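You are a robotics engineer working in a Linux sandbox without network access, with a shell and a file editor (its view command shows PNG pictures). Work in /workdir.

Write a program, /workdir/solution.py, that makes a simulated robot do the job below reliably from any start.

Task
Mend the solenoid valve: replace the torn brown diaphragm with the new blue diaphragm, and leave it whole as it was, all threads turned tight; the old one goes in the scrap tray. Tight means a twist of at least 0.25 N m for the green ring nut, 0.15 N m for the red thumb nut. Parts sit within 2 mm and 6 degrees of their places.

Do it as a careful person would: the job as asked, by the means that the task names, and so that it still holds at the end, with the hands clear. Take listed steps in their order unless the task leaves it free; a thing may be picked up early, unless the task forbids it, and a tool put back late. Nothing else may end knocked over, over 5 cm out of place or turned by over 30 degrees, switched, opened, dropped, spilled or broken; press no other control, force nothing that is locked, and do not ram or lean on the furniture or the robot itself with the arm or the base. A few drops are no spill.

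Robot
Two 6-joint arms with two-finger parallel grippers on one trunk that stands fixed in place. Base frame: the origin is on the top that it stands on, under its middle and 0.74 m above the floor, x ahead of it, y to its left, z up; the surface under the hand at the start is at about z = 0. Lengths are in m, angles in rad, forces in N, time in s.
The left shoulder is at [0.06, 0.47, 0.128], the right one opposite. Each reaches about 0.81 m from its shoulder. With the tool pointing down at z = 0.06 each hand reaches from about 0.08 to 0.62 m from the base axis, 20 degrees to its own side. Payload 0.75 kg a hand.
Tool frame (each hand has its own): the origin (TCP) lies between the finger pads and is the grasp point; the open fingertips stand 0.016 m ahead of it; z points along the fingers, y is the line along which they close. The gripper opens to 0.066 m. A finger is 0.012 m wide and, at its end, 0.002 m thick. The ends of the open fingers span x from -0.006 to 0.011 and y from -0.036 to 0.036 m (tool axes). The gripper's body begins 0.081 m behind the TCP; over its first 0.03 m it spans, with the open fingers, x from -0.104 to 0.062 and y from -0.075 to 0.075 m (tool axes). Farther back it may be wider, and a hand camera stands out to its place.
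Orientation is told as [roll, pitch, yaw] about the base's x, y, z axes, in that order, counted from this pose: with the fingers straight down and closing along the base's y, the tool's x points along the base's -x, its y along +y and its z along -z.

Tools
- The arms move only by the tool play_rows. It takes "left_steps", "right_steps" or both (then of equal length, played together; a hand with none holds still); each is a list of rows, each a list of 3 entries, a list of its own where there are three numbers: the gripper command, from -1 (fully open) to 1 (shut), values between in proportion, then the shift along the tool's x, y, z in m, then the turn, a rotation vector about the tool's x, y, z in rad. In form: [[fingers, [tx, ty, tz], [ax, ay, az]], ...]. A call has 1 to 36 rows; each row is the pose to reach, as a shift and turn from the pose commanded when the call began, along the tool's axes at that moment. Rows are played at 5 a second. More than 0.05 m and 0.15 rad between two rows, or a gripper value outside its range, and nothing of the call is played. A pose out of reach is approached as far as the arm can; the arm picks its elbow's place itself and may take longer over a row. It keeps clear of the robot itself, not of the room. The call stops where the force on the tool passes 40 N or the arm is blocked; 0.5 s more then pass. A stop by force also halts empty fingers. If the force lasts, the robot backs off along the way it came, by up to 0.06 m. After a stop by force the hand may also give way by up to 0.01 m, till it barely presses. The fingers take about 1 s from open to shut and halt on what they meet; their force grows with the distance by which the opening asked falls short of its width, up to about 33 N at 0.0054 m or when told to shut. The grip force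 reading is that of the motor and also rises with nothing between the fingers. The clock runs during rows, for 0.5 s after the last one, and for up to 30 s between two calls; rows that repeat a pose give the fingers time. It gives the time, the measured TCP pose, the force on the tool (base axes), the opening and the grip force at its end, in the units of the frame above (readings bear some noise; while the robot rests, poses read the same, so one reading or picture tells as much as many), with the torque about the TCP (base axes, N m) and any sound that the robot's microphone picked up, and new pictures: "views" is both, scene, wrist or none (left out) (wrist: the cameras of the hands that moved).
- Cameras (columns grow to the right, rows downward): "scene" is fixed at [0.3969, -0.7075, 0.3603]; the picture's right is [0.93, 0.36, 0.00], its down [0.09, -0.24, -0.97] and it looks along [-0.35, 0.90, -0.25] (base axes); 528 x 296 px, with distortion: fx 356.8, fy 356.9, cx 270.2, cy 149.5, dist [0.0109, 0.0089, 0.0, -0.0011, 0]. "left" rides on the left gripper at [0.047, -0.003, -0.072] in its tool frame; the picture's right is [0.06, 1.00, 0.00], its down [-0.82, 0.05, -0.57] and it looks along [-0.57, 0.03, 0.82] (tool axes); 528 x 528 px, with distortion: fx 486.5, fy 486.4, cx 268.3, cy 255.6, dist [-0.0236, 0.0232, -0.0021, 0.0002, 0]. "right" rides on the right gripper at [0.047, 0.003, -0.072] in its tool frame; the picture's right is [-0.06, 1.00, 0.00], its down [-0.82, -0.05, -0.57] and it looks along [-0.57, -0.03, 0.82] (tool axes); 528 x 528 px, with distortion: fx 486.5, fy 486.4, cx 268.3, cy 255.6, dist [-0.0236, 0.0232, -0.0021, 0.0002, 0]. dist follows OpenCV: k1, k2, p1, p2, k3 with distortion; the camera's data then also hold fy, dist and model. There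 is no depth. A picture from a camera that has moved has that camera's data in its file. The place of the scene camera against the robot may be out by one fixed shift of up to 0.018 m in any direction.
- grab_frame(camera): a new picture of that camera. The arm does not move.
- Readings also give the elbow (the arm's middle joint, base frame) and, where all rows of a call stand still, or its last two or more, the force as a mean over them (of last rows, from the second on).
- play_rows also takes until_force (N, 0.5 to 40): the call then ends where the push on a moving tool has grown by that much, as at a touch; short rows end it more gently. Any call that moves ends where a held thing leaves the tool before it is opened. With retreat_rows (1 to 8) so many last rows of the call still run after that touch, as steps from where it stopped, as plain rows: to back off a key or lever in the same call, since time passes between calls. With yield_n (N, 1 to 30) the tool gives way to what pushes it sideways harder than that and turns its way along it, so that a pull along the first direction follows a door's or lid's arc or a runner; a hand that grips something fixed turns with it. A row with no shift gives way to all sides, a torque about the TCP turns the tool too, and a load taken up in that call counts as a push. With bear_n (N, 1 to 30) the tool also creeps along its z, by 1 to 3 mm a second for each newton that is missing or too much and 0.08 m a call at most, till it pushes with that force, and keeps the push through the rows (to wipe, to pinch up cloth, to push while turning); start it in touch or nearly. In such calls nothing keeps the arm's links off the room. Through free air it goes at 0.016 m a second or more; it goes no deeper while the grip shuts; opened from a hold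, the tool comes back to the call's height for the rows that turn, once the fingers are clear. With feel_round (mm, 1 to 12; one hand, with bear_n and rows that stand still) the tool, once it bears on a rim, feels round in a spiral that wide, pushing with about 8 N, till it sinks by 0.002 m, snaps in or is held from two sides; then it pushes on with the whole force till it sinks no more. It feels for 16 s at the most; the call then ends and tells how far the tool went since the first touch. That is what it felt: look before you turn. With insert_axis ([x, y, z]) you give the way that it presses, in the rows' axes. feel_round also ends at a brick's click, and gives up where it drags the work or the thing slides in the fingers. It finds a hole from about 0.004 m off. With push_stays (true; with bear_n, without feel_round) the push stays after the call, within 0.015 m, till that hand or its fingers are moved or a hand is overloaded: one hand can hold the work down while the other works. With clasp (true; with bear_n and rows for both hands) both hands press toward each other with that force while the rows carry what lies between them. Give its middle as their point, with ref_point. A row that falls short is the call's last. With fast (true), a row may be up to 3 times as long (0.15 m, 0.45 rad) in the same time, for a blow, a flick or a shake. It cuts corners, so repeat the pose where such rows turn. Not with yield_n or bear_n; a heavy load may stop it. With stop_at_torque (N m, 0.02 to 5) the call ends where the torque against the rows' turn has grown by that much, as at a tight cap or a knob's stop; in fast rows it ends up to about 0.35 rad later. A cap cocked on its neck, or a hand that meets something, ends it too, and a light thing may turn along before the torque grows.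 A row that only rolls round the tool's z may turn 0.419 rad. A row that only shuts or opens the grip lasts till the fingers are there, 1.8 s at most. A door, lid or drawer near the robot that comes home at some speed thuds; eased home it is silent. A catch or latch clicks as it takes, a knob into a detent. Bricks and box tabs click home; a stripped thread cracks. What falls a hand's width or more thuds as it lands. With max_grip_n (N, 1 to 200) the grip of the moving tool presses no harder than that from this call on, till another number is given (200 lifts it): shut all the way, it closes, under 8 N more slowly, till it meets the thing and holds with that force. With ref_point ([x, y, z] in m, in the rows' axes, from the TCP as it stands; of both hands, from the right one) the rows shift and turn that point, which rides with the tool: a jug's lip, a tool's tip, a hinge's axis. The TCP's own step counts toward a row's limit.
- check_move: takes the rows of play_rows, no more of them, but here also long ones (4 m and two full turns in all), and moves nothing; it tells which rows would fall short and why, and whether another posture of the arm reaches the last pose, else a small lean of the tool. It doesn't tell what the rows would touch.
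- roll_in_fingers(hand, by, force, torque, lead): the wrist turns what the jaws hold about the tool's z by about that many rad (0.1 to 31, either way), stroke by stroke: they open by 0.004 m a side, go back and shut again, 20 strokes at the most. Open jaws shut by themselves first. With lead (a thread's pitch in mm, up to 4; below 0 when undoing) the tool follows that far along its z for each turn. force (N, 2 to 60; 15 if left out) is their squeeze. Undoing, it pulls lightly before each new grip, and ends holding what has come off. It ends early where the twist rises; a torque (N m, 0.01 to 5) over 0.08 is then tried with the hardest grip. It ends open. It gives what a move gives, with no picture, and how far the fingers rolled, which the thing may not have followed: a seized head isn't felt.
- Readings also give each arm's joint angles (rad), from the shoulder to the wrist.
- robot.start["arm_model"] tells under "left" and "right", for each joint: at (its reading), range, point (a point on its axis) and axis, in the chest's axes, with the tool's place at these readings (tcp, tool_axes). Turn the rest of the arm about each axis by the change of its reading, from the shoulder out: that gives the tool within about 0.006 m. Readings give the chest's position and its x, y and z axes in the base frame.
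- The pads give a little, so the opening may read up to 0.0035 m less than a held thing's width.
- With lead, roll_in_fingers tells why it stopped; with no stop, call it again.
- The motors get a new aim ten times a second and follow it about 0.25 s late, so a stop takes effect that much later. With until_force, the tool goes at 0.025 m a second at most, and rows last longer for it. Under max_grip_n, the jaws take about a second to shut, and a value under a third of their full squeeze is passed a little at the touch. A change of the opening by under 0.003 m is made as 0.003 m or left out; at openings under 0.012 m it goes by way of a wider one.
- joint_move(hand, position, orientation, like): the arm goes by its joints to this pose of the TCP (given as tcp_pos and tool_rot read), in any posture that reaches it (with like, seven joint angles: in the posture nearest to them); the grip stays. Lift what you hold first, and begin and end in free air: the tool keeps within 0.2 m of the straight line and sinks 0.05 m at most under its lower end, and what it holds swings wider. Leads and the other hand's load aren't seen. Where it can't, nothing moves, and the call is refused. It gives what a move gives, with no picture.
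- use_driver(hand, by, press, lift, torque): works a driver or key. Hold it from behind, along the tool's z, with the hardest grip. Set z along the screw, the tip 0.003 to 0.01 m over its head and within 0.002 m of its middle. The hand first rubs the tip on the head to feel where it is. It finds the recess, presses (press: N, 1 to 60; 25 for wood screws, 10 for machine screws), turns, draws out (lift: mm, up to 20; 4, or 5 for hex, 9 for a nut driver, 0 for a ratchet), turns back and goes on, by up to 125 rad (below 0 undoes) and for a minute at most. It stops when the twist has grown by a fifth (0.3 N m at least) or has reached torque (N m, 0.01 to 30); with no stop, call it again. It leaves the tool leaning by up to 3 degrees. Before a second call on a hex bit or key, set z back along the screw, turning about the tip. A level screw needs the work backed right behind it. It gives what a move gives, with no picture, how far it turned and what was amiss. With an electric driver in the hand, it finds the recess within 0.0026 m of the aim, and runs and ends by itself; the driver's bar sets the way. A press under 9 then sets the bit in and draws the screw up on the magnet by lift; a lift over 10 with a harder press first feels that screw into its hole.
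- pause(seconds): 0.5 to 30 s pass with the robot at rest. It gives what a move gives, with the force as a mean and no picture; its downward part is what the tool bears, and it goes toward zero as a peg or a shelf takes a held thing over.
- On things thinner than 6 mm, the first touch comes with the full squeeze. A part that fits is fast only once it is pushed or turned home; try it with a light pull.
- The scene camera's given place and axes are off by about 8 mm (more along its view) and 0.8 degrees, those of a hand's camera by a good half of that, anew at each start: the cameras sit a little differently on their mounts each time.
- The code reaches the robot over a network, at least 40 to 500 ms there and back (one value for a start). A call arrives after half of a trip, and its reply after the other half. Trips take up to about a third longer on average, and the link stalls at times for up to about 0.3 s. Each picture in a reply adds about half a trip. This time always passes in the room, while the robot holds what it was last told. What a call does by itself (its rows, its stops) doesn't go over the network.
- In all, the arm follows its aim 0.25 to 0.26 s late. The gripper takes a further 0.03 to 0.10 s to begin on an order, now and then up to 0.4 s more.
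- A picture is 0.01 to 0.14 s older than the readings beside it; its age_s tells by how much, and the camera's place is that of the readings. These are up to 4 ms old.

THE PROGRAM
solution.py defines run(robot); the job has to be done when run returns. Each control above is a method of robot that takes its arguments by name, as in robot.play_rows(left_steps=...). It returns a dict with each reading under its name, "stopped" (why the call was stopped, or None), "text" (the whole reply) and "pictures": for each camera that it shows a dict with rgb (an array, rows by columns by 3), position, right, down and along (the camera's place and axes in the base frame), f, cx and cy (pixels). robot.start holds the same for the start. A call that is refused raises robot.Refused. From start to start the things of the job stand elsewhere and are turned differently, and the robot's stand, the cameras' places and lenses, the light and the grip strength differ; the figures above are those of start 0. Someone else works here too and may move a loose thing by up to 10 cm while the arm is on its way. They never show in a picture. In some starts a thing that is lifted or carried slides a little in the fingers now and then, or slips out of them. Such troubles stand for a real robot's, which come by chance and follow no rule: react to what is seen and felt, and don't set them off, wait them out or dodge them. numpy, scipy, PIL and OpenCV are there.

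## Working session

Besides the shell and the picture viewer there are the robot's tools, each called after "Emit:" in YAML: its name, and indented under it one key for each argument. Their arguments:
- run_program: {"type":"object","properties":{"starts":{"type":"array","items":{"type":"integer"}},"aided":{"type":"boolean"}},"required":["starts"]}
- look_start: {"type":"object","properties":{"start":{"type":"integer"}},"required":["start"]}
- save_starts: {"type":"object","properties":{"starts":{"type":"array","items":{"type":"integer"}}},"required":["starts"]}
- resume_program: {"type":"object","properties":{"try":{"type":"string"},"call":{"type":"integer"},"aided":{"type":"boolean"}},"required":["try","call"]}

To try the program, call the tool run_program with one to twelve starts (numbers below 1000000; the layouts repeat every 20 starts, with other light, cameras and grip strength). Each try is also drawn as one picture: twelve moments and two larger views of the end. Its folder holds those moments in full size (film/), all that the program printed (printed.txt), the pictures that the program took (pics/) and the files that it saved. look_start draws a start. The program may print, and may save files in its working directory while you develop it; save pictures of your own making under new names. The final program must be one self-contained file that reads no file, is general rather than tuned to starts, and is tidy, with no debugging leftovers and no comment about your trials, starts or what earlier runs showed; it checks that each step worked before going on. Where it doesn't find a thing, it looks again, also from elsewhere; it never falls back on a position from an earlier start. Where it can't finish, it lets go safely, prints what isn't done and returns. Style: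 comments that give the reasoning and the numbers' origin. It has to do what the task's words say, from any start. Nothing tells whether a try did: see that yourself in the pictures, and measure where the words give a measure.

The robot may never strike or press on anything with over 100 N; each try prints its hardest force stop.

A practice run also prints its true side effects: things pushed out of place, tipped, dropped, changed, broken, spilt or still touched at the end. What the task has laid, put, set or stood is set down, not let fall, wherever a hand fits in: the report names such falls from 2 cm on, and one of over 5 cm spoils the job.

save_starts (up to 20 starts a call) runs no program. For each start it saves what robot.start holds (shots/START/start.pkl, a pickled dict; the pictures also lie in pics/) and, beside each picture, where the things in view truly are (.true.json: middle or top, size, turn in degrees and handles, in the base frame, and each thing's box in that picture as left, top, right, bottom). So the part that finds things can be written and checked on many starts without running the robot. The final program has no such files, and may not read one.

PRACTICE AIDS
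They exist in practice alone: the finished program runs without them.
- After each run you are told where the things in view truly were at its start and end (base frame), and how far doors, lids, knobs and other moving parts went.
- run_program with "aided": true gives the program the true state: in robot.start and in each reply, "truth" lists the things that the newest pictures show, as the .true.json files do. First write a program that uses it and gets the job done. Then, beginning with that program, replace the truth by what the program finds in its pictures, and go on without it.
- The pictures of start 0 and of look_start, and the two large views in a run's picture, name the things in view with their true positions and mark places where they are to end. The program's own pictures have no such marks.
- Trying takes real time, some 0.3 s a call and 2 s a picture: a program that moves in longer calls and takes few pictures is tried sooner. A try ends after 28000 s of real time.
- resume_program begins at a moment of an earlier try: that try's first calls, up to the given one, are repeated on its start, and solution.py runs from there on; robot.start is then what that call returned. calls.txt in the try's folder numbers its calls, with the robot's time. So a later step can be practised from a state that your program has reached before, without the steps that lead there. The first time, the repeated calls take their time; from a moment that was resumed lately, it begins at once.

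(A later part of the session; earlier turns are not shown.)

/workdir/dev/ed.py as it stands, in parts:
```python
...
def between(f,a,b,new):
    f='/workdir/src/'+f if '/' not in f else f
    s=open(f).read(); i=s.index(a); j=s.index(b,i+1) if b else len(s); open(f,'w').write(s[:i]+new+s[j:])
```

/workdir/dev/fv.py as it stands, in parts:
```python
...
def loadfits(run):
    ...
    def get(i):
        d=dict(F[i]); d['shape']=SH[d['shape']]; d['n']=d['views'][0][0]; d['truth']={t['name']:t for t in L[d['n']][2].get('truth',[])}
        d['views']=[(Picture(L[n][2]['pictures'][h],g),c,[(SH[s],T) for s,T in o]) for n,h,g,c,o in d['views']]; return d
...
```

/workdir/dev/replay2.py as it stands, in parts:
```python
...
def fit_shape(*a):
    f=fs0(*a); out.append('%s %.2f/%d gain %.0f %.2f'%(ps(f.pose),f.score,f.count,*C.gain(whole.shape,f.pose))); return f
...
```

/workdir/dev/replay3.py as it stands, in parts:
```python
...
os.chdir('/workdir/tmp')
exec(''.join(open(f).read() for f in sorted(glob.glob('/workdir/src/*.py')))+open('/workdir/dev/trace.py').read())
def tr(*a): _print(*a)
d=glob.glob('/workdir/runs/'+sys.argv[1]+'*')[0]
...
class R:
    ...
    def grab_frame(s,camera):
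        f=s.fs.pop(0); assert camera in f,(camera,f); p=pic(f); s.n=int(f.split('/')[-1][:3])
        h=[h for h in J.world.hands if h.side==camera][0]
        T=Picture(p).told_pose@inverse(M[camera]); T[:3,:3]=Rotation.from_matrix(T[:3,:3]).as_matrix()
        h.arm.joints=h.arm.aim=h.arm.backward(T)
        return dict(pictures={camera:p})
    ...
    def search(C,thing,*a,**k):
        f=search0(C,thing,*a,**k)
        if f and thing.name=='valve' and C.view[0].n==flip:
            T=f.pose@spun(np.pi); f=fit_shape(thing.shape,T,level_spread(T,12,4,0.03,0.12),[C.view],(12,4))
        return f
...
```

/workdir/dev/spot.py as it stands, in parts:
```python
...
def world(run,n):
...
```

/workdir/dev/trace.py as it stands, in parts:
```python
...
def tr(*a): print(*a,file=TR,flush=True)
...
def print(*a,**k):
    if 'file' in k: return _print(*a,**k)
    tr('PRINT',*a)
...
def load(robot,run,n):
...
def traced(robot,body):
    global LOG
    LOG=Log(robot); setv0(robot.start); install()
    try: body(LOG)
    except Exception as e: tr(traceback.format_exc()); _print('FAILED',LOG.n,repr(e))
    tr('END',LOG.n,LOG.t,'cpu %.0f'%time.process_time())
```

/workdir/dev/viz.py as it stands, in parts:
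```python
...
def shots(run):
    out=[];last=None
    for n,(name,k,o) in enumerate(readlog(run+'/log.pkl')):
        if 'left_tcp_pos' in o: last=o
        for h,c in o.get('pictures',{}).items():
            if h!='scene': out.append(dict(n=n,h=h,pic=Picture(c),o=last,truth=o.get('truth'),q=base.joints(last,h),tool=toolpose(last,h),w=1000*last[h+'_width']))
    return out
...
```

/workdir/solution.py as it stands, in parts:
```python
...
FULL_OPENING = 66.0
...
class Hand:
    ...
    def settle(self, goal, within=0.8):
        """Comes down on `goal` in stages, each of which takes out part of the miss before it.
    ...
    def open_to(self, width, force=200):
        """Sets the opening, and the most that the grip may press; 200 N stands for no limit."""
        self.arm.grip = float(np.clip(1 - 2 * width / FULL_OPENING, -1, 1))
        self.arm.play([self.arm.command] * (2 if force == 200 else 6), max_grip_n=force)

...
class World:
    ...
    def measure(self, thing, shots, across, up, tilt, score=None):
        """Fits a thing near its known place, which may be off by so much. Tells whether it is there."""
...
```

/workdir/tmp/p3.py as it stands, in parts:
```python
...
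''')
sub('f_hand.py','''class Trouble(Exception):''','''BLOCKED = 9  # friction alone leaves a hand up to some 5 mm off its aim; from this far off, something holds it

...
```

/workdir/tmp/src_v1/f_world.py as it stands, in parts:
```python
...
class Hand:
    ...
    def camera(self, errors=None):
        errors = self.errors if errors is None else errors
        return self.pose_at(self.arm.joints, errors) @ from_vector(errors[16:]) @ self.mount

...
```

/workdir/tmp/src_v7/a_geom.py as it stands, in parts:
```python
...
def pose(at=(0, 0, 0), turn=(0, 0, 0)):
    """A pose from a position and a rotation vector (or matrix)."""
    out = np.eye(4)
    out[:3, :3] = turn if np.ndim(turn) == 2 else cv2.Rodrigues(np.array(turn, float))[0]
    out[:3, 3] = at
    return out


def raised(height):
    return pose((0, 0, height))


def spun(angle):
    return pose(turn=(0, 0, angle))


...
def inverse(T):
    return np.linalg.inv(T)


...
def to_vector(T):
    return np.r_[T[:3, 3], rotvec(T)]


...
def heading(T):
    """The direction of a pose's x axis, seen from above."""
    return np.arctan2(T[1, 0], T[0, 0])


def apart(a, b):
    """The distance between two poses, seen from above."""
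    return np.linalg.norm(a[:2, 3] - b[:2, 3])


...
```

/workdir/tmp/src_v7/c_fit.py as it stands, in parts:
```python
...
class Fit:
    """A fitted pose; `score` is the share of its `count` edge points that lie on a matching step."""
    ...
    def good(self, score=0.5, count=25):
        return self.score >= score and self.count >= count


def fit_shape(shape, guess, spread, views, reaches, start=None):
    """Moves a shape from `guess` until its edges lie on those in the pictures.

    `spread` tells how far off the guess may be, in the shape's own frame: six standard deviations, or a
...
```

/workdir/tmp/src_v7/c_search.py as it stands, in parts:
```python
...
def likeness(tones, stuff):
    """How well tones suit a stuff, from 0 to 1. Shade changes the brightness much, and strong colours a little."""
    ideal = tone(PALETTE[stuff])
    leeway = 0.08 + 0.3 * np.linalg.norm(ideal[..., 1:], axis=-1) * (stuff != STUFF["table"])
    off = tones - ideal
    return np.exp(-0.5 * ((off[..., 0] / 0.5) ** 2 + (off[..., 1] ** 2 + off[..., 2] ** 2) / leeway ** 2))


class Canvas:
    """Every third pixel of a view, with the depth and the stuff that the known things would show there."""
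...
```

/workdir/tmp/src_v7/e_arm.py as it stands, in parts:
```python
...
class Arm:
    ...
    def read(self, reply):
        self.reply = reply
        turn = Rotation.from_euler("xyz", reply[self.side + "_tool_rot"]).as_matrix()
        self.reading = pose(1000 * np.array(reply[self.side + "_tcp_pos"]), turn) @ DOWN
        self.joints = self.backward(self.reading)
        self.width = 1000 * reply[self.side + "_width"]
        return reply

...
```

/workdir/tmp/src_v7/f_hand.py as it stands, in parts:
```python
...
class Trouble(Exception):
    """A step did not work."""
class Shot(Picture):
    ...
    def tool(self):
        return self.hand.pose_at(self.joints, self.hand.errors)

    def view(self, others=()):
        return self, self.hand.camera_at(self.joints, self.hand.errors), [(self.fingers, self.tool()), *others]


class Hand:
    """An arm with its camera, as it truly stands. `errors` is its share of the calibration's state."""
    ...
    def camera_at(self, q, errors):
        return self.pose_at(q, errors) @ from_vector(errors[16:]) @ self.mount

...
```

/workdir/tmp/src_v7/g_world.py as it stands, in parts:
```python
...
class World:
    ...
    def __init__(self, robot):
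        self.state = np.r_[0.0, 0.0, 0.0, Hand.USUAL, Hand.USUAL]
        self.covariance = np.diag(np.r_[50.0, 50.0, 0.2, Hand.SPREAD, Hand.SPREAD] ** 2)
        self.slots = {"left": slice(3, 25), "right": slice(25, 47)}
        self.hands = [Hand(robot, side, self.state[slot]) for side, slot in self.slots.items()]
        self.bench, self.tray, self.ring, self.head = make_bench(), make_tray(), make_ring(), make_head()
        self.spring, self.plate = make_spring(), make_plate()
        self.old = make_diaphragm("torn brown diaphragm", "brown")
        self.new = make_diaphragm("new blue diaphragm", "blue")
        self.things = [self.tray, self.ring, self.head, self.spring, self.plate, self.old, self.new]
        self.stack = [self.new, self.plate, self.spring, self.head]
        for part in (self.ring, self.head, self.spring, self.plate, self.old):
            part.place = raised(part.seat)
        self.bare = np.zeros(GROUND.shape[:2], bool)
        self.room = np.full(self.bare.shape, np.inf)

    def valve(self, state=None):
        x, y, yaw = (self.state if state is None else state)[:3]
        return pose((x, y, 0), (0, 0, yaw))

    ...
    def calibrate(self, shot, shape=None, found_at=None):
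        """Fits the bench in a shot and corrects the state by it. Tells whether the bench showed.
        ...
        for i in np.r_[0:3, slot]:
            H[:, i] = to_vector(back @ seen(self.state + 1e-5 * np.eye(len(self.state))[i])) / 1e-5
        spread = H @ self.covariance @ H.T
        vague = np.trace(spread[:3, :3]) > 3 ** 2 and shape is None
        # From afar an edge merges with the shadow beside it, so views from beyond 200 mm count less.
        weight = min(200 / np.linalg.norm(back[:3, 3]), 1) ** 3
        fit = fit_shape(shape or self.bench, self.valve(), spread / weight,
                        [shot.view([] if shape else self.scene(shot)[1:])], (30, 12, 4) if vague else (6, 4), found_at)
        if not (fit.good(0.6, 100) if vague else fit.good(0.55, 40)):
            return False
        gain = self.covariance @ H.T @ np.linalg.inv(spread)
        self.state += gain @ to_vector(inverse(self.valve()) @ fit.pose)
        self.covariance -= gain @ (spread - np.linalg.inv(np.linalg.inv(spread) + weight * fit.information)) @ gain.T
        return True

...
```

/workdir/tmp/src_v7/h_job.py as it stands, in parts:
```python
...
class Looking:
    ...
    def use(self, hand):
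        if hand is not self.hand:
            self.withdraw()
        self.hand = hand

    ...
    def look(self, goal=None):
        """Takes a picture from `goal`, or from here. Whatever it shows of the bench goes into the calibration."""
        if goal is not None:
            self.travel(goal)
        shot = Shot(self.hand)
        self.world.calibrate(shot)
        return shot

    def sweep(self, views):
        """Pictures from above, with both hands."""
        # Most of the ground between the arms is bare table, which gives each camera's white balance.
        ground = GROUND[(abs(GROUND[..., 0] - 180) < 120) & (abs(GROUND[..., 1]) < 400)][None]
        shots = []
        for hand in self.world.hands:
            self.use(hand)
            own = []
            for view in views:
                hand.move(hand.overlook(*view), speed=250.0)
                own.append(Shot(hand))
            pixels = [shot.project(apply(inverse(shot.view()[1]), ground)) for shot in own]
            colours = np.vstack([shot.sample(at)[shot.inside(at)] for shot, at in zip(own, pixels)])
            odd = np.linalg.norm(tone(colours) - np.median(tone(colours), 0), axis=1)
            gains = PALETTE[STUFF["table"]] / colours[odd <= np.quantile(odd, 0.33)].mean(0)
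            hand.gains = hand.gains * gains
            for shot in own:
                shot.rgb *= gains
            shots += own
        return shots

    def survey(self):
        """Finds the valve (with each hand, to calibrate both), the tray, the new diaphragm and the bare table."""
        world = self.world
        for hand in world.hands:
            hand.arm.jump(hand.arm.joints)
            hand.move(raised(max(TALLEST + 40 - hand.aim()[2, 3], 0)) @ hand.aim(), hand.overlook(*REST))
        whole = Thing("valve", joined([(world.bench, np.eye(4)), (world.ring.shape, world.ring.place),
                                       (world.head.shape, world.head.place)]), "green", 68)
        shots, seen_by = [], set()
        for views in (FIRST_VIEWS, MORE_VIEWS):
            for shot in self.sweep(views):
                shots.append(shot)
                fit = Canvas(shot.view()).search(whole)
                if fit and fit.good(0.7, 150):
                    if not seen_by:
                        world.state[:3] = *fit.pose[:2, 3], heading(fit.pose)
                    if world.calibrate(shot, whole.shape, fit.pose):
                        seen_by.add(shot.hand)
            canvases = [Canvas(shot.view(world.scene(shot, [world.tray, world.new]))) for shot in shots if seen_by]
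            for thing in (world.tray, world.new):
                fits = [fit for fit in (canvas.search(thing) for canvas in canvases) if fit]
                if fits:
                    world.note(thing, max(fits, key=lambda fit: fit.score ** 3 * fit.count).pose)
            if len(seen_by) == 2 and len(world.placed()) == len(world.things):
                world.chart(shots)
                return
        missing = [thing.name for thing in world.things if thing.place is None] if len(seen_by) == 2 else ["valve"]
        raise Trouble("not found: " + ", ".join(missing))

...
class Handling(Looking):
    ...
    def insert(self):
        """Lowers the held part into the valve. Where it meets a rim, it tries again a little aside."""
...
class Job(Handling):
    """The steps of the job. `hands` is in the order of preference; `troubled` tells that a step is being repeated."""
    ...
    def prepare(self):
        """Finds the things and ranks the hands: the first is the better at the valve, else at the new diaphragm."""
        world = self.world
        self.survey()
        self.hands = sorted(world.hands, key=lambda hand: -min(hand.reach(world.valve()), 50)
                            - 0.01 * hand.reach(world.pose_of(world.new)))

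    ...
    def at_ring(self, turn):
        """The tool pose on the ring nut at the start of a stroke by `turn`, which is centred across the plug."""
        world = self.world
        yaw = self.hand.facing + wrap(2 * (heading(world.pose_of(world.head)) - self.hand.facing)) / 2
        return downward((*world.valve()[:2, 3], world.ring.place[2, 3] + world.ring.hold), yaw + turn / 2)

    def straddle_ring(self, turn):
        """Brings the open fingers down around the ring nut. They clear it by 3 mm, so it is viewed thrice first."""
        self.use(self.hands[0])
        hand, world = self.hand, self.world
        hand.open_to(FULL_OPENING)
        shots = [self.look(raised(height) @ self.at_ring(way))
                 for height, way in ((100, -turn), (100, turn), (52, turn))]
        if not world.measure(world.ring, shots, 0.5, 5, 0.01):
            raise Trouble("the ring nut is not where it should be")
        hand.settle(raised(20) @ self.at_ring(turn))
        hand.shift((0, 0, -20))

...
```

```bash
cd /workdir && sed -i "s|^fs_all=|M={h.side:inverse(h.arm.reading)@Picture(LOG.start['pictures'][h.side]).told_pose for h in W.hands}\nfs_all=|" dev/replay3.py && python3 dev/replay3.py 071_start70537 072 2>&1 | tail -60
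```

```text
--- flip None
31   cal left  #1 0.92/585 [-0.1 -0.1  1.7] [ 2.6  1.7 -0. ] valve [250.2  97.7]
31   cal left  #2 0.87/433 [ 0.7 -0.7  2.4] [ 0.1 -0.1 -0.1] valve [248.7  93.8]
31   cal left  #3 0.92/646 [-0.9  1.  -0.6] [-0.   0.1  0. ] valve [247.6  94.4]
31   cal right  #4 0.89/625 [ 3.4  8.9 -3.3] [ 1.2 -1.9  2.3] valve [256.4  99.9]
31   cal right  #5 0.94/377 [ 3.3 -2.  -0.8] [ 0.1 -0.   0. ] valve [253.3  99. ]
diff to saved pose left [ 25.93 -12.13  10.38] [ 3.47 10.44 -3.98]
--- flip 10
31   cal left  #6 0.78/533 [-0.  -0.   1.3] [-2.7 -1.7 -0. ] valve [249.7  97.8]
31   cal left REJ #7 0.07/322 [-16.7  11.8  67.8] [-1.1  2.2  2.1] valve [249.7  97.8]
31   cal left  #8 0.90/646 [-0.7  1.1  2. ] [  0.3  -0.1 179.4] valve [256.4 141. ]
31   cal right  #9 0.89/626 [28.3 41.5 -3.2] [ 2.1 -1.1 57. ] valve [405.9 135.1]
diff to saved pose left [ 43.24 -52.95  -2.01] [-1.59 11.35  4.98]
--- flip 12
31   cal left  #10 0.92/585 [-0.1 -0.1  1.7] [ 2.6  1.7 -0. ] valve [250.2  97.7]
31   cal left REJ #11 0.11/416 [17.1 -7.5 72.6] [ 0.1 -2.6  1.9] valve [250.2  97.7]
31   cal left  #12 0.92/648 [ 0.5 -0.6  1.5] [ 0.1  0.1 -0.1] valve [249.1  94.2]
31   cal right  #13 0.89/625 [ 3.2  7.4 -3.3] [ 1.2 -1.9  2. ] valve [256.6 100.6]
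31   cal right  #14 0.94/376 [ 3.4 -1.6 -0.7] [ 0.1 -0.   0. ] valve [253.6 100. ]
diff to saved pose left [ 26.19 -12.41  10.59] [ 3.48 10.46 -4.01]
--- flip 15
31   cal left  #15 0.92/585 [-0.1 -0.1  1.7] [ 2.6  1.7 -0. ] valve [250.2  97.7]
31   cal left  #16 0.87/433 [ 0.7 -0.7  2.4] [ 0.1 -0.1 -0.1] valve [248.7  93.8]
31   cal left REJ #17 0.02/574 [-20.6   7.7  -5.4] [ 0.5  1.2 -0.3] valve [248.7  93.8]
31   cal right  #18 0.89/625 [ 2.8  7.7 -3.3] [ 1.2 -1.9  2.1] valve [255.9 101. ]
31   cal right  #19 0.94/378 [ 3.4 -1.6 -0.7] [ 0.1 -0.   0. ] valve [252.8 100.3]
diff to saved pose left [ 26.86 -11.08  10.7 ] [ 3.51 10.24 -3.85]
--- flip 26
31   cal left  #20 0.92/585 [-0.1 -0.1  1.7] [ 2.6  1.7 -0. ] valve [250.2  97.7]
31   cal left  #21 0.87/433 [ 0.7 -0.7  2.4] [ 0.1 -0.1 -0.1] valve [248.7  93.8]
31   cal left  #22 0.92/646 [-0.9  1.  -0.6] [-0.   0.1  0. ] valve [247.6  94.4]
31   cal right  #23 0.73/628 [ 3.2  9.2 -3.8] [   3.     1.9 -177.7] valve [-195.3  -34.7]
diff to saved pose left [-145.09    7.57   71.03] [ 8.07  3.06 -5.04]
--- flip 29
31   cal left  #24 0.92/585 [-0.1 -0.1  1.7] [ 2.6  1.7 -0. ] valve [250.2  97.7]
31   cal left  #25 0.87/433 [ 0.7 -0.7  2.4] [ 0.1 -0.1 -0.1] valve [248.7  93.8]
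31   cal left  #26 0.92/646 [-0.9  1.  -0.6] [-0.   0.1  0. ] valve [247.6  94.4]
31   cal right  #27 0.89/625 [ 3.4  8.9 -3.3] [ 1.2 -1.9  2.3] valve [256.4  99.9]
diff to saved pose left [ 25.91 -12.09  10.42] [ 3.43 10.47 -3.98]
```

```bash
cd /workdir && cat src/e_arm.py | sed -n 1,131p; cat mk; ls runs | tail -80 | tr '\n' ' '; cat > dev/maha.py <<'E'
import pickle,glob,sys
exec(open('/workdir/src/a_geom.py').read())
out=[]
for f in sorted(glob.glob('/workdir/runs/*/fits.pkl'))[-70:]:
    F=open(f,'rb')
    while True:
        try: k,n,d=pickle.load(F)
        except Exception: break
        if k=='fit' and d['tag']=='cal' and d['score']>0.55:
            v=to_vector(inverse(d['guess'])@d['pose']); out.append((np.sqrt(v@np.linalg.solve(d['spread'],v)),f.split('/')[-2],n,round(d['score'],2),d['reaches']))
m=np.array([o[0] for o in out]); print(len(m),np.quantile(m,[.5,.9,.99,.999]))
for o in sorted(out)[-12:]: print(o)
E
python3 dev/maha.py
```

```text
# ----------------------------------------------------------------------------
# The arms
# ----------------------------------------------------------------------------

# Link sizes, from robot.start["arm_model"].
UPPER_ARM = np.array([59.55, 0.0, 300.0])
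FOREARM = 300.0
HAND = 199.7
DOWN = np.diag([-1.0, 1.0, -1.0, 1.0])  # the tool's axes at roll = pitch = yaw = 0
FULL_OPENING = 66.0
OUT_OF_REACH = "out of reach"


def downward(point, yaw):
    return pose(point, (0, 0, yaw)) @ DOWN


class Arm:
    """One arm as its motors know it: readings, commands and the friction between the two."""

    def __init__(self, robot, side):
        self.robot, self.side = robot, side
        model = robot.start["arm_model"][side]
        self.sense = np.sign(model["axis"][0][2])
        self.shoulder = 1000 * (np.array(model["point"][1]) + [0, 0, robot.start["chest position"][2]])
        self.limits = np.delete(model["range"], 2, axis=0) + [0.02, -0.02]
        # The wrist is kept bent and on one side, as it would flip over in going through straight.
        self.limits[3], self.limits[4, 0] = (-2.2, 2.2), 0.1
        # With the elbow folded any farther, the wrist would meet the shoulder.
        self.limits[2, 1] = 2.75
        self.grip = -1.0
        self.read(robot.start)
        self.aim, self.slack, self.command = self.joints, np.zeros(6), self.reading

    def frames(self, q):
        """The frames of shoulder, elbow, wrist (before and after its pitch) and tool."""
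        shoulder = pose(self.shoulder) @ spun(self.sense * q[0]) @ pitched(q[1])
        elbow = shoulder @ pose(UPPER_ARM, (0, q[2], 0))
        wrist = elbow @ pose((0, 0, FOREARM), (0, 0, self.sense * q[3]))
        return shoulder, elbow, wrist, wrist @ pitched(q[4]) @ pose((0, 0, HAND), (0, 0, self.sense * q[5]))

    def forward(self, q):
        return self.frames(q)[-1]

    def backward(self, T):
        """The elbow-up joint angles for a tool pose."""
        wrist = T[:3, 3] - HAND * T[:3, 2] - self.shoulder
        upper, crook = np.linalg.norm(UPPER_ARM), np.arctan2(UPPER_ARM[0], UPPER_ARM[2])
        bend = np.arccos(np.clip((wrist @ wrist - upper ** 2 - FOREARM ** 2) / (2 * upper * FOREARM), -1, 1))
        waist = np.arctan2(wrist[1], wrist[0])
        slope = (np.arctan2(np.hypot(*wrist[:2]), wrist[2])
                 - np.arctan2(FOREARM * np.sin(bend), upper + FOREARM * np.cos(bend)))
        rest = inverse(spun(waist) @ pitched(slope + bend)) @ T
        roll, pitch = np.arctan2(rest[1, 2], rest[0, 2]), np.arccos(np.clip(rest[2, 2], -1, 1))
        twist = np.arctan2(rest[2, 1], -rest[2, 0])
        return np.array([self.sense * waist, slope - crook, bend + crook, self.sense * roll, pitch,
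                         self.sense * twist])

    def levers(self, q):
        """The lever (in m) on which the hand's weight acts at each joint."""
        shoulder, elbow, wrist, tool = self.frames(q)
        weight = apply(tool, (0, 0, -HAND / 2))
        joints = ((shoulder, 1, 1), (elbow, 1, 1), (wrist, 2, self.sense), (wrist, 1, 1))
        return np.r_[0, [sign * F[:3, axis] @ np.cross(UP, weight - F[:3, 3]) for F, axis, sign in joints], 0] / 1000

    def command_for(self, q):
        """The command that brings the readings to `q`.

        A joint sags under the hand's weight, and sticks until its command leads it by some mrad (both from
        stepping each joint to and fro). `slack` tells on which side of that band each joint stands.
        """
        lever = self.levers(q)[1]
        sag, band = np.array([[0, 2 + 44 * lever, 6, -1, -0.5, 0], [2.2, 44 * lever - 2, 8, 2.2, 4, 3]]) / 1000
        return self.forward(q - sag + band * self.slack)

    def read(self, reply):
        self.reply = reply
        turn = Rotation.from_euler("xyz", reply[self.side + "_tool_rot"]).as_matrix()
        self.reading = pose(1000 * np.array(reply[self.side + "_tcp_pos"]), turn) @ DOWN
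        self.joints = self.backward(self.reading)
        self.width = 1000 * reply[self.side + "_width"]
        return reply

    def call(self, control, **arguments):
        """Returns why the call was stopped, cut short or refused, if it was."""
        try:
            reply = self.read(getattr(self.robot, control)(**arguments))
        except self.robot.Refused as refusal:
            return f"refused: {refusal}"
        return reply["stopped"] or (OUT_OF_REACH if OUT_OF_REACH in reply["text"] else None)

    def jump(self, q):
        """Goes by the joints. This is the only call that names an absolute pose."""
        self.aim, self.slack = q, np.clip((q - self.joints) / 0.03, -1, 1)
        self.command = T = self.command_for(q)
        if self.call("joint_move", hand=self.side, position=(T[:3, 3] / 1000).tolist(),
                     orientation=Rotation.from_matrix((T @ DOWN)[:3, :3]).as_euler("xyz").tolist(),
                     like=np.insert(q, 2, 0.0).tolist()):
            self.aim, self.command = self.joints, self.reading

    def play(self, commands, **options):
        """Plays commanded poses; returns why they were stopped, if they were."""
        for first in range(0, len(commands), 36):
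            steps = [to_vector(inverse(self.command) @ T) for T in commands[first:first + 36]]
            rows = [[self.grip, (step[:3] / 1000).tolist(), step[3:].tolist()] for step in steps]
            stopped = self.call("play_rows", **{self.side + "_steps": rows}, **options)
            self.command = commands[first + len(rows) - 1]
            if stopped:
                # Rows count from the commanded pose, and a stop leaves that some mm off the reading.
                self.jump(self.joints)
                return stopped
        return None

    def follow(self, path, **options):
        """Takes the readings along a path of joint angles; an extra first row takes up the slack."""
        path = np.clip(path, *self.limits.T)
        turns = np.diff(np.vstack([self.aim, path]), axis=0)
        commands = []
        for q, turn in zip([self.aim, *path], [turns[0], 0, *turns[1:]]):
            self.slack = np.clip(self.slack + turn / 0.0012, -1, 1)
            commands.append(self.command_for(q))
        self.aim = path[-1]
        return self.play(commands, **options)

    def roll(self, angle, pace=0.4, **options):
        """Turns the last joint alone, by `pace` rad a row. A positive angle does a thread up."""
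        rows = int(np.ceil(abs(angle) / pace))
        self.aim = self.aim + self.sense * angle * np.eye(6)[5]
        return self.play([self.command @ spun(angle * (i + 1) / rows) for i in range(rows)], **options)


#!/bin/bash
# mk            -> traced whole run;  mk run state step [last] -> resume
cd /workdir
if [ -z "$1" ]; then cat src/*.py dev/trace.py dev/main.py > solution.py
else cat src/*.py dev/trace.py > solution.py; cat >> solution.py <<F
def run(robot):
    def body(r):
        J=load(r,'$(ls -d /workdir/runs/$1* | head -1)',$2)
        for _,step,*a in J.steps()[$3:$4]: assert J.persist(step,a,${TRIES:-6})
    traced(robot,body)
F
fi
python3 -m py_compile solution.py
if [ -n "$1" ]; then d=$(ls -d runs/$1* | head -1); echo "try=$d call=$(( $(tail -1 $d/calls.txt | grep -o '[0-9]*' | head -1) - $(grep ^END $d/trace.txt | cut -d' ' -f2) + $2 ))"; fi
056_start144 057_start144 058_start144 059_start144 060_start149 060_start152 060_start153 060_start154 060_start155 060_start156 060_start157 060_start158 060_start159 060_start160 061_start149 061_start153 061_start154 061_start156 061_start161 061_start162 061_start163 061_start164 062_start165 062_start166 062_start167 062_start169 062_start170 062_start171 062_start172 062_start173 062_start174 062_start175 063_start167 064_start167 065_start165 066_start166 067_start200 067_start201 067_start202 067_start203 067_start204 067_start205 067_start206 067_start207 067_start208 067_start209 068_start210 068_start211 068_start212 068_start213 068_start214 068_start215 068_start216 068_start217 068_start218 068_start219 069_start201 070_start10727 070_start11828 070_start12929 070_start13030 070_start14131 070_start3020 070_start4121 070_start5222 070_start6323 070_start7424 070_start8525 070_start9626 071_start103747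 071_start214849 071_start25032 071_start36133 071_start47234 071_start58335 071_start69436 071_start70537 071_start81638 071_start92739 072_start70537 3914 [0.96066277 2.11967884 3.89643107 5.53437884]
(np.float64(5.086194035933707), '060_start156', 35, 0.77, (6, 4))
(np.float64(5.2287603324781475), '062_start175', 41, 0.82, (6, 4))
(np.float64(5.254066733332249), '072_start70537', 148, 0.78, (6, 4))
(np.float64(5.335083630560714), '055_start142', 121, 0.9, (6, 4))
(np.float64(5.350896939140991), '064_start167', 17, 0.78, (6, 4))
(np.float64(5.495729351204548), '062_start165', 14, 0.66, (6, 4))
(np.float64(5.513355062068968), '047_start123', 9, 0.92, (6, 4))
(np.float64(5.531552973184281), '062_start169', 25, 0.9, (6, 4))
(np.float64(5.56403421950942), '072_start70537', 145, 0.87, (6, 4))
(np.float64(5.615580620768297), '062_start167', 284, 0.86, (6, 4))
(np.float64(5.702321067942574), '062_start167', 226, 0.93, (6, 4))
(np.float64(6.8105547844061824), '053_start123', 42, 0.9, (6, 4))
```

```bash
cd /workdir && cat dev/ed.py dev/main.py && python3 - <<'E'
def sub(f,a,b):
    s=open(f).read(); assert s.count(a)==1,(f,a,s.count(a)); open(f,'w').write(s.replace(a,b))
g='src/g_world.py'; h='src/h_job.py'
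sub(g,'''        self.state = np.r_[0.0, 0.0, 0.0, Hand.USUAL, Hand.USUAL]
        self.covariance = np.diag(np.r_[50.0, 50.0, 0.2, Hand.SPREAD, Hand.SPREAD] ** 2)
        self.slots = {"left": slice(3, 25), "right": slice(25, 47)}
''','''        self.state, self.slots = np.zeros(47), {"left": slice(3, 25), "right": slice(25, 47)}
        self.forget()
''')
sub(g,'''            part.place = raised(part.seat)
        self.bare = np.zeros''','''            part.place = raised(part.seat)

    def forget(self):
        """Clears the calibration (the valve's x, y and heading, then each hand's errors) and the map."""
        self.state[:] = np.r_[0.0, 0.0, 0.0, Hand.USUAL, Hand.USUAL]
        self.covariance = np.diag(np.r_[50.0, 50.0, 0.2, Hand.SPREAD, Hand.SPREAD] ** 2)
        self.bare = np.zeros''')
sub(g,'''        if not (fit.good(0.6, 100) if vague else fit.good(0.55, 40)):
            return False
        gain = self.covariance @ H.T @ np.linalg.inv(spread)
        self.state += gain @ to_vector(inverse(self.valve()) @ fit.pose)
''','''        # A true fit lies within a few standard deviations of the expected pose; one beyond 12 is a likeness.
        surprise = to_vector(inverse(self.valve()) @ fit.pose)
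        likely = weight * surprise @ np.linalg.solve(spread, surprise) < 12 ** 2
        if not (likely and (fit.good(0.6, 100) if vague else fit.good(0.55, 40))):
            return False
        gain = self.covariance @ H.T @ np.linalg.inv(spread)
        self.state += gain @ surprise
''')
sub(h,'''        world = self.world
        for hand in world.hands:
            hand.arm.jump''','''        world = self.world
        world.forget()
        for hand in world.hands:
            hand.arm.jump''')
sub(h,'''            for shot in self.sweep(views):
                shots.append(shot)
                fit = Canvas(shot.view()).search(whole)
                if fit and fit.good(0.7, 150):
                    if not seen_by:
                        world.state[:3] = *fit.pose[:2, 3], heading(fit.pose)
                    if world.calibrate(shot, whole.shape, fit.pose):
                        seen_by.add(shot.hand)
''','''            searched = {shot: Canvas(shot.view()).search(whole) for shot in self.sweep(views)}
            shots += searched.keys()
            sightings = [(shot, fit) for shot, fit in searched.items() if fit and fit.good(0.7, 150)]
            # Turned half round, the valve looks nearly the same. The clearest view decides which way it faces.
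            for shot, fit in sorted(sightings, key=lambda sighting: -sighting[1].clarity()):
                if not seen_by:
                    world.state[:3] = *fit.pose[:2, 3], heading(fit.pose)
                half_turns = round((world.state[2] - heading(fit.pose)) / np.pi)
                if world.calibrate(shot, whole.shape, fit.pose @ spun(half_turns * np.pi)):
                    seen_by.add(shot.hand)
''')
sub(h,"max(fits, key=lambda fit: fit.score ** 3 * fit.count)","max(fits, key=Fit.clarity)")
sub('src/c_fit.py','''        return self.score >= score and self.count >= count
''','''        return self.score >= score and self.count >= count

    def clarity(self):
        """Ranks fits from different views: a good match counts for more than a large image."""
        return self.score ** 3 * self.count
''')
sub(h,'''            raise Trouble("the ring nut is not where it should be")
''','''            # The valve cannot move, so the calibration is at fault and is made anew.
            self.prepare()
            raise Trouble("the ring nut was not where it should be")
''')
E
python3 dev/lint.py; python3 dev/replay3.py 071_start70537 072 2>&1 | tail -60
```

```text
def sub(f,a,b):
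    f='/workdir/src/'+f if '/' not in f else f
    s=open(f).read(); assert s.count(a)==1,(f,s.count(a),a); open(f,'w').write(s.replace(a,b))
def between(f,a,b,new):
    f='/workdir/src/'+f if '/' not in f else f
    s=open(f).read(); i=s.index(a); j=s.index(b,i+1) if b else len(s); open(f,'w').write(s[:i]+new+s[j:])
def run(robot): traced(robot,lambda r:Job(r).run())
unused ['_']
undefined ['refusal', 'trouble']
attrs []
on_valve {'self'}
blank [16]
--- flip None
31   cal left  #1 0.92/649 [-0.  -0.  -3.1] [ 1.7  2.5 -0. ] valve [249.7  95. ]
31   cal left REJ #2 0.10/508 [-19.1  24.   -4.9] [0.6 0.1 1.2] valve [249.7  95. ]
31   cal right  #3 0.89/625 [ 4.1  6.7 -3.3] [ 1.2 -1.9  1.8] valve [256.  101.8]
31   cal right REJ #4 0.33/387 [15.6 -1.5  1.2] [1.4 1.  0.3] valve [256.  101.8]
31   cal left REJ #5 0.12/351 [-5.2 12.7 -2.5] [ 1.   1.1 -0.1] valve [256.  101.8]
diff to saved pose left [ 25.81 -12.38  11.01] [ 3.43 10.56 -3.96]
--- flip 10
31   cal left  #6 0.92/649 [-0.  -0.  -3.1] [ 1.7  2.5 -0. ] valve [249.7  95. ]
31   cal right  #7 0.89/625 [ 4.1  6.7 -3.3] [ 1.2 -1.9  1.8] valve [256.  101.8]
31   cal right REJ #8 0.33/387 [15.6 -1.5  1.2] [1.4 1.  0.3] valve [256.  101.8]
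31   cal left REJ #9 0.13/341 [-5.3 12.  -1.7] [ 0.9  1.3 -0.4] valve [256.  101.8]
31   cal left REJ #10 0.08/549 [-3.  20.1 -1. ] [ 4.  -0.3 -0.8] valve [256.  101.8]
diff to saved pose left [ 25.81 -12.38  11.01] [ 3.42 10.56 -3.96]
--- flip 12
31   cal left  #11 0.92/649 [-0.  -0.  -3.1] [ 1.7  2.5 -0. ] valve [249.7  95. ]
31   cal left REJ #12 0.10/508 [-19.1  24.   -4.9] [0.6 0.1 1.2] valve [249.7  95. ]
31   cal right  #13 0.89/625 [ 4.1  6.7 -3.3] [ 1.2 -1.9  1.8] valve [256.  101.8]
31   cal right REJ #14 0.33/387 [15.6 -1.5  1.2] [1.4 1.  0.3] valve [256.  101.8]
31   cal left REJ #15 0.12/345 [-5.9 12.3 -1.5] [ 0.7  1.  -0.1] valve [256.  101.8]
diff to saved pose left [ 25.81 -12.38  11.01] [ 3.43 10.56 -3.96]
--- flip 15
31   cal left  #16 0.92/585 [-0.1 -0.1  1.7] [ 2.6  1.7 -0. ] valve [250.2  97.7]
31   cal right  #17 0.89/625 [ 6.8  6.3 -3.3] [ 1.2 -1.9  1.7] valve [254.3 104.2]
31   cal right REJ #18 0.35/421 [23.4 -0.4 -1.3] [2.  0.  0.1] valve [254.3 104.2]
31   cal left REJ #19 0.08/326 [-3.7 19.9 -4.4] [ 3.5 -0.3  0. ] valve [254.3 104.2]
31   cal left REJ #20 0.14/639 [  0.1   6.  -31.3] [ 0.6  0.2 -0.3] valve [254.3 104.2]
diff to saved pose left [26.89 -7.91 13.8 ] [ 3.3  10.55 -3.96]
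--- flip 26
31   cal left  #21 0.92/649 [-0.  -0.  -3.1] [ 1.7  2.5 -0. ] valve [249.7  95. ]
31   cal left REJ #22 0.10/508 [-19.1  24.   -4.9] [0.6 0.1 1.2] valve [249.7  95. ]
31   cal right  #23 0.94/376 [10.3 -0.8 -9.9] [ 0.5 -2.2  1.8] valve [254.3  98.9]
31   cal left REJ #24 0.13/338 [-10.8  10.    4.2] [0.1 0.6 0.8] valve [254.3  98.9]
31   cal right REJ #25 0.32/607 [ 2.9  2.8 -2.8] [ 1.4 -1.6 -0.5] valve [254.3  98.9]
diff to saved pose left [ 25.55 -11.98  11.17] [ 3.28 10.57 -3.91]
--- flip 29
31   cal left  #26 0.92/649 [-0.  -0.  -3.1] [ 1.7  2.5 -0. ] valve [249.7  95. ]
31   cal left REJ #27 0.10/508 [-19.1  24.   -4.9] [0.6 0.1 1.2] valve [249.7  95. ]
31   cal right  #28 0.89/625 [ 4.1  6.7 -3.3] [ 1.2 -1.9  1.8] valve [256.  101.8]
31   cal left REJ #29 0.12/351 [-5.2 12.7 -2.5] [ 1.   1.1 -0.1] valve [256.  101.8]
31   cal right REJ #30 0.30/382 [15.8 -1.7  1.6] [1.6 0.7 0.4] valve [256.  101.8]
diff to saved pose left [ 25.81 -12.38  11.01] [ 3.43 10.56 -3.96]
```

```bash
cd /workdir && python3 - <<'E'
import sys; sys.path.insert(0,'dev')
from ed import *
between('h_job.py','''            searched = {shot''','''            canvases = [''','''            sightings = []
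            for shot in self.sweep(views):
                shots.append(shot)
                fit = Canvas(shot.view()).search(whole)
                if fit and fit.good(0.7, 150):
                    sightings.append((fit.clarity(), shot, inverse(shot.camera()) @ fit.pose))
            # Turned half round, the valve looks nearly the same. The clearest view decides which way it faces.
            for _, shot, seen in sorted(sightings, key=lambda sighting: -sighting[0]):
                T = shot.camera() @ seen
                if not seen_by:
                    world.state[:3] = *T[:2, 3], heading(T)
                half_turns = round((world.state[2] - heading(T)) / np.pi)
                if world.calibrate(shot, whole.shape, T @ spun(half_turns * np.pi)):
                    seen_by.add(shot.hand)
''')
sub('f_hand.py','''    def view(self, others=()):
        return self, self.hand.camera_at(self.joints, self.hand.errors), [(self.fingers, self.tool()), *others]
''','''    def camera(self):
        return self.hand.camera_at(self.joints, self.hand.errors)

    def view(self, others=()):
        return self, self.camera(), [(self.fingers, self.tool()), *others]
''')
sub('h_job.py','inverse(shot.view()[1])','inverse(shot.camera())')
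E
python3 dev/lint.py; python3 dev/replay3.py 071_start70537 072 2>&1 | tail -60
```

```text
unused ['_']
undefined ['refusal', 'trouble']
attrs []
on_valve {'self'}
blank [16]
--- flip None
31   cal left  #1 0.92/649 [-0.  -0.  -3.1] [ 1.7  2.5 -0. ] valve [249.7  95. ]
31   cal left  #2 0.92/584 [-0.9  0.1  0.8] [-0.  -0.1  0.1] valve [251.2  97.4]
31   cal right  #3 0.89/625 [ 6.5  5.2 -3.3] [ 1.2 -1.9  1.7] valve [256.3 101.8]
31   cal right  #4 0.93/378 [ 3.5 -1.2 -0.8] [ 0.1 -0.   0. ] valve [253.5 100.8]
31   cal left  #5 0.87/432 [1.  1.1 1.9] [ 0.1 -0.  -0.1] valve [253.4  99.2]
diff to saved pose left [ 25.67 -12.49   9.7 ] [ 3.47 10.34 -3.98]
--- flip 10
31   cal left  #6 0.92/649 [-0.  -0.  -3.1] [ 1.7  2.5 -0. ] valve [249.7  95. ]
31   cal right  #7 0.89/625 [ 4.1  6.7 -3.3] [ 1.2 -1.9  1.8] valve [256.  101.8]
31   cal right  #8 0.93/378 [ 3.5 -1.3 -0.7] [ 0.1 -0.   0. ] valve [254.  100.7]
31   cal left  #9 0.87/433 [1.4 0.9 1.6] [ 0.1 -0.1  0. ] valve [252.8 100.2]
31   cal left  #10 0.93/584 [-1.1 -0.1 -2.8] [-0.1  0.   0.1] valve [253.3  99.2]
diff to saved pose left [ 26.07 -11.89  10.31] [ 3.5  10.44 -4.06]
--- flip 12
31   cal left  #11 0.92/649 [-0.  -0.  -3.1] [ 1.7  2.5 -0. ] valve [249.7  95. ]
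31   cal left  #12 0.92/584 [-0.9  0.1  0.8] [-0.  -0.1  0.1] valve [251.2  97.4]
31   cal right  #13 0.89/625 [ 6.5  5.2 -3.3] [ 1.2 -1.9  1.7] valve [256.3 101.8]
31   cal right  #14 0.93/378 [ 3.5 -1.2 -0.8] [ 0.1 -0.   0. ] valve [253.5 100.8]
31   cal left  #15 0.87/435 [1.  1.1 1.9] [ 0.1 -0.  -0.1] valve [253.4  99.2]
diff to saved pose left [ 25.64 -12.48   9.7 ] [ 3.47 10.35 -3.98]
--- flip 15
31   cal left  #16 0.92/585 [-0.1 -0.1  1.7] [ 2.6  1.7 -0. ] valve [250.2  97.7]
31   cal right  #17 0.89/625 [ 6.8  6.3 -3.3] [ 1.2 -1.9  1.7] valve [254.3 104.2]
31   cal right  #18 0.93/377 [ 3.8 -0.7 -0.8] [ 0.1 -0.   0. ] valve [251.8 102.2]
31   cal left  #19 0.87/433 [ 1.  -1.2  4. ] [ 0.1 -0.  -0.1] valve [253.3  98.5]
31   cal left  #20 0.92/648 [-0.5  0.3 -0.5] [-0.1  0.1  0. ] valve [253.3  98.6]
diff to saved pose left [ 25.65 -12.37  10.22] [ 3.4  10.44 -3.98]
--- flip 26
31   cal left  #21 0.92/649 [-0.  -0.  -3.1] [ 1.7  2.5 -0. ] valve [249.7  95. ]
31   cal left  #22 0.92/584 [-0.9  0.1  0.8] [-0.  -0.1  0.1] valve [251.2  97.4]
31   cal right  #23 0.94/376 [12.7 -2.3 -9.9] [ 0.5 -2.2  1.7] valve [255.6  99.7]
31   cal left  #24 0.87/432 [0.8 0.1 1.4] [ 0.1 -0.1 -0.1] valve [255.7  99.3]
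31   cal right  #25 0.89/626 [-3.5  0.8  0.4] [-0.  -0.  -0.1] valve [253.3  99.6]
diff to saved pose left [ 25.98 -12.4    9.8 ] [ 3.49 10.29 -3.94]
--- flip 29
31   cal left  #26 0.92/649 [-0.  -0.  -3.1] [ 1.7  2.5 -0. ] valve [249.7  95. ]
31   cal left  #27 0.92/584 [-0.9  0.1  0.8] [-0.  -0.1  0.1] valve [251.2  97.4]
31   cal right  #28 0.89/625 [ 6.5  5.2 -3.3] [ 1.2 -1.9  1.7] valve [256.3 101.8]
31   cal left  #29 0.87/432 [0.9 0.8 1.7] [ 0.1 -0.  -0.1] valve [256.6 100.3]
31   cal right  #30 0.94/378 [ 3.8 -2.1 -0.7] [ 0.1 -0.1 -0. ] valve [253.4  99.5]
diff to saved pose left [ 25.81 -12.43   9.76] [ 3.48 10.31 -3.96]
```

```bash
cd /workdir && nproc && sed -e "s|/workdir/src/\*.py|/workdir/tmp/src_v7/*.py|" -e "s|h.arm.backward(T)$|h.arm.backward(T)+RNG.normal(size=6)*2e-4|" -e "s|^def tr(\*a): _print(\*a)|def tr(*a): _print(*a)\nRNG=np.random.default_rng(int(sys.argv[3]))|" dev/replay3.py > dev/replay4.py && ls tmp/src_v7 && (for s in 1 2 3 4 5 6; do OMP_NUM_THREADS=1 OPENBLAS_NUM_THREADS=1 python3 dev/replay4.py 071_start70537 072 $s > tmp/r4_$s.txt 2>&1 & done; wait); cat tmp/r4_*.txt | grep -E "flip|diff" | paste - - | grep -v "\[ 2[56]\..* 10\.[2-5].*" | sort
```

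```text
2
a_geom.py
b_shape.py
c_fit.py
c_search.py
d_models.py
e_arm.py
f_hand.py
g_world.py
h_job.py
--- flip 10	diff to saved pose left [ 43.35 -53.08  -2.04] [-1.58 11.37  4.97]
--- flip 10	diff to saved pose left [-134.89 -102.29   -3.47] [-18.69   3.53 178.56]
--- flip 12	diff to saved pose left [18.32 -4.58  6.56] [-4.31  0.26  2.93]
--- flip 15	diff to saved pose left [66.63 67.45 -7.53] [-16.25  -0.56   6.7 ]
--- flip 15	diff to saved pose left [67.2  66.35 -7.74] [-16.39  -0.63   6.75]
--- flip 26	--- flip 29
--- flip 26	diff to saved pose right [ 377.84 -871.86   24.96] [ 24.82  -2.44 164.1 ]
--- flip 29	diff to saved pose left [-2.84  1.48  1.18] [-0.3  -0.43  0.28]
diff to saved pose left [ 43.17 -52.83  -2.27] [-1.56 11.4   4.89]	--- flip 12
diff to saved pose left [ 43.28 -53.03  -2.13] [-1.62 11.35  5.03]	--- flip 12
diff to saved pose left [-134.9  -102.65   -3.79] [-18.86   3.75 178.56]	--- flip 12
diff to saved pose left [-135.07 -101.95   -3.72] [-18.89   3.92 178.61]	--- flip 12
diff to saved pose left [-145.05    7.77   71.45] [ 8.08  3.1  -5.03]	--- flip 29
diff to saved pose left [-145.33    7.7    71.17] [ 8.11  3.02 -5.05]	--- flip 29
diff to saved pose left [-2.35  1.14  0.83] [-0.34 -0.42  0.31]	--- flip 10
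diff to saved pose left [-2.43  0.99  1.15] [-0.28 -0.34  0.29]	--- flip None
diff to saved pose left [-2.47  1.05  0.96] [-0.32 -0.37  0.31]	--- flip 10
diff to saved pose left [-2.8   1.14  0.96] [-0.27 -0.42  0.26]	--- flip None
diff to saved pose left [-2.94  1.73  0.95] [-0.31 -0.48  0.29]	--- flip 10
diff to saved pose left [18.29 -4.64  6.55] [-4.39  0.22  2.97]	--- flip 15
diff to saved pose left [18.46 -4.64  6.6 ] [-4.39  0.23  2.99]	--- flip 15
diff to saved pose left [66.62 67.25 -7.3 ] [-16.23  -0.55   6.69]	--- flip 26
diff to saved pose right [ 378.79 -870.38   24.23] [ 24.95  -2.33 164.02]	--- flip 29
diff to saved pose right [ 379.83 -868.43   23.01] [ 25.02  -2.44 164.03]	--- flip 29
```

```bash
cd /workdir && cat dev/fv.py | head -40
```

```text
"fv.py run id id ... : draws logged fits"
from viz import *
def loadfits(run):
    run=run if os.path.isdir(run) else glob.glob('/workdir/runs/'+run+'*')[0]
    L=readlog(run+'/log.pkl'); SH={}; F={}
    for kind,i,d in readlog(run+'/fits.pkl'):
        if kind=='shape': SH[i]=Shape(); SH[i].__dict__.update(d)
        else: F[i]=d
    def get(i):
        d=dict(F[i]); d['shape']=SH[d['shape']]; d['n']=d['views'][0][0]; d['truth']={t['name']:t for t in L[d['n']][2].get('truth',[])}
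        d['views']=[(Picture(L[n][2]['pictures'][h],g),c,[(SH[s],T) for s,T in o]) for n,h,g,c,o in d['views']]; return d
    return F,get,L
def drawfit(d,key='pose',k=0.9,v=0,crop=None,text=''):
    p,c,o=d['views'][v]
    return draw(p,[(s,inverse(c)@T) for s,T in [(d['shape'],d[key])]+o],[0],k=k,crop=crop,text='%s %s n%d %.2f'%(text,d['tag'],d['n'],d['score']))
if __name__=='__main__':
    F,get,L=loadfits(sys.argv[1]); A=sys.argv[2:]; k=0.9 if len(A)<=6 else 0.68
    show([draw(Picture(*L[int(a[1:])][2]['pictures'].values()),[],k=k,text=a) if a[0]=='n' else drawfit(get(int(a.strip('g'))),'guess' if 'g' in a else 'pose',k,text=a) for a in A],min(3,len(A)) if len(A)<=6 else 4)
```

```bash
cd /workdir/dev && cat > ring2.py <<'E'
from fv import *
for run in sorted(glob.glob('/workdir/runs/0[567]*/fits.pkl'))[-48:]:
    run=os.path.dirname(run)
    try: F,get,L=loadfits(run)
    except Exception as e: continue
    o=[]
    for i,d in F.items():
        if d['tag']=='green ring nut' and len(d['views'])==3:
            d=get(i); f=fit_shape(d['shape'],d['guess'],d['spread'],d['views'][:2],d['reaches'])
            o.append('%.2f/%d (%.2f) dz %.1f dxy %.1f'%(f.score,f.count,d['score'],f.pose[2,3]-d['pose'][2,3],apart(f.pose,d['pose'])))
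    if o: print(run[-12:],' | '.join(o))
E
python3 ring2.py
```

```text
055_start141 0.87/201 (0.80) dz 0.5 dxy 0.3 | 0.73/254 (0.70) dz -0.4 dxy 0.2
055_start142 0.86/208 (0.78) dz -0.3 dxy 0.3 | 0.68/231 (0.70) dz -0.1 dxy 0.2
055_start143 0.88/168 (0.89) dz -0.1 dxy 0.2 | 0.79/196 (0.74) dz -0.3 dxy 0.0
055_start144 0.81/229 (0.77) dz -0.2 dxy 0.3
055_start145 0.75/233 (0.70) dz 0.5 dxy 0.7 | 0.75/244 (0.75) dz -0.5 dxy 0.1
055_start146 0.89/159 (0.83) dz -0.1 dxy 0.2 | 0.70/185 (0.72) dz -0.0 dxy 0.2
055_start148 0.79/229 (0.77) dz -0.0 dxy 0.3 | 0.67/223 (0.66) dz 0.5 dxy 0.2
055_start149 0.91/148 (0.86) dz -0.4 dxy 0.0 | 0.90/173 (0.83) dz -0.4 dxy 0.3
055_start151 0.82/201 (0.81) dz -0.0 dxy 0.1 | 0.76/185 (0.74) dz -0.4 dxy 0.1
055_start168 0.89/170 (0.79) dz -0.3 dxy 0.2 | 0.77/166 (0.67) dz 0.4 dxy 0.4
060_start149 0.87/154 (0.83) dz -0.2 dxy 0.1 | 0.86/169 (0.73) dz -0.5 dxy 0.4
060_start152 0.80/165 (0.77) dz -0.1 dxy 0.0 | 0.82/152 (0.76) dz 0.3 dxy 0.2
060_start153 0.90/193 (0.85) dz 0.2 dxy 0.1 | 0.83/195 (0.75) dz -0.0 dxy 0.2
060_start154 0.90/194 (0.87) dz -0.2 dxy 0.2 | 0.85/226 (0.79) dz -0.1 dxy 0.2
060_start155 0.87/241 (0.80) dz 0.6 dxy 0.1 | 0.75/211 (0.64) dz -1.0 dxy 0.6
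060_start156 0.90/194 (0.86) dz 0.1 dxy 0.1 | 0.76/233 (0.80) dz -0.2 dxy 0.1
060_start157 0.87/164 (0.81) dz 0.1 dxy 0.2 | 0.80/191 (0.72) dz 0.2 dxy 0.0
060_start158 0.79/211 (0.80) dz 0.4 dxy 0.2 | 0.79/240 (0.74) dz -0.3 dxy 0.1
060_start159 0.89/212 (0.78) dz -1.0 dxy 0.4 | 0.80/201 (0.81) dz 0.0 dxy 0.1
060_start160 0.87/198 (0.82) dz -0.3 dxy 0.2 | 0.86/144 (0.83) dz 0.0 dxy 0.1
061_start149 0.87/156 (0.84) dz -0.2 dxy 0.1
061_start153 0.86/187 (0.82) dz -0.1 dxy 0.2
061_start154 0.79/192 (0.81) dz 0.2 dxy 0.1
061_start156 0.89/194 (0.88) dz 0.1 dxy 0.1
061_start161 0.87/142 (0.78) dz -0.1 dxy 0.2
061_start162 0.88/200 (0.82) dz -0.1 dxy 0.2
061_start163 0.85/199 (0.81) dz -0.1 dxy 0.2
061_start164 0.73/229 (0.70) dz 0.2 dxy 0.5
062_start165 0.82/218 (0.80) dz 0.2 dxy 0.3
062_start166 0.85/202 (0.76) dz -0.2 dxy 0.4
062_start167 0.74/160 (0.71) dz -1.1 dxy 0.1 | 0.71/125 (0.72) dz -0.4 dxy 0.5 | 0.84/120 (0.81) dz 0.5 dxy 0.4 | 0.69/117 (0.67) dz -0.1 dxy 0.2 | 0.84/128 (0.61) dz -0.5 dxy 0.3 | 0.79/114 (0.74) dz -0.1 dxy 0.1
062_start169 0.80/123 (0.83) dz -0.0 dxy 0.3 | 0.69/176 (0.66) dz -0.2 dxy 0.3
062_start170 0.93/123 (0.82) dz -0.2 dxy 0.3 | 0.84/146 (0.81) dz -0.2 dxy 0.1
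062_start171 0.88/190 (0.82) dz -0.3 dxy 0.3
062_start172 0.78/221 (0.78) dz 0.4 dxy 0.2 | 0.64/201 (0.57) dz 0.1 dxy 0.9
062_start173 0.84/198 (0.79) dz -0.5 dxy 0.2 | 0.65/226 (0.66) dz -0.4 dxy 0.2
062_start174 0.78/170 (0.79) dz 0.1 dxy 0.1
062_start175 0.81/268 (0.82) dz 0.9 dxy 0.2 | 0.70/283 (0.68) dz -0.7 dxy 0.4
063_start167 0.87/125 (0.83) dz -0.7 dxy 0.2
064_start167 0.78/144 (0.74) dz -0.4 dxy 0.4 | 0.73/159 (0.77) dz 0.2 dxy 0.2
069_start201 0.81/193 (0.79) dz -0.2 dxy 0.1 | 0.66/221 (0.61) dz -0.5 dxy 0.4
2_start70537 0.77/196 (0.79) dz 0.2 dxy 0.2 | 0.76/209 (0.60) dz -0.5 dxy 0.4
```

```bash
cd /workdir && python3 - <<'E'
import sys; sys.path.insert(0,'dev')
from ed import *
between('h_job.py','''    def straddle_ring(self, turn):''','''        hand.settle(raised(20) @ self.at_ring(turn))''','''    def straddle_ring(self, turn):
        """Brings the open fingers down around the ring nut.

        They clear it by only 3 mm, so it is first viewed twice from above the coil, then once from beside it.
        """
        self.use(self.hands[0])
        hand, world = self.hand, self.world
        hand.open_to(FULL_OPENING)
        shots = [self.look(raised(100) @ self.at_ring(-turn))]
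        for height in (100, 52):
            shots.append(self.look(raised(height) @ self.at_ring(turn)))
            if not world.measure(world.ring, shots, 0.5, 5, 0.01):
                # The valve is fixed, so it is the calibration that has to be made anew.
                self.prepare()
                raise Trouble("the ring nut was not where it should be")
''')
E
python3 dev/lint.py
cat src/*.py dev/trace.py > solution.py; cat >> solution.py <<'E'
def run(robot):
    def body(r):
        J=Job(r); s0=Job.straddle_ring; done=set()
        def s(self,turn):
            if turn not in done:
                done.add(turn); tr('INJECT'); self.hands[0].errors[4]+=0.15; self.world.state[0]+=15
            return s0(self,turn)
        Job.straddle_ring=s
        J.run()
    traced(robot,body)
E
```

```text
unused ['_']
undefined ['refusal', 'trouble']
attrs []
on_valve {'self'}
blank [16]
```

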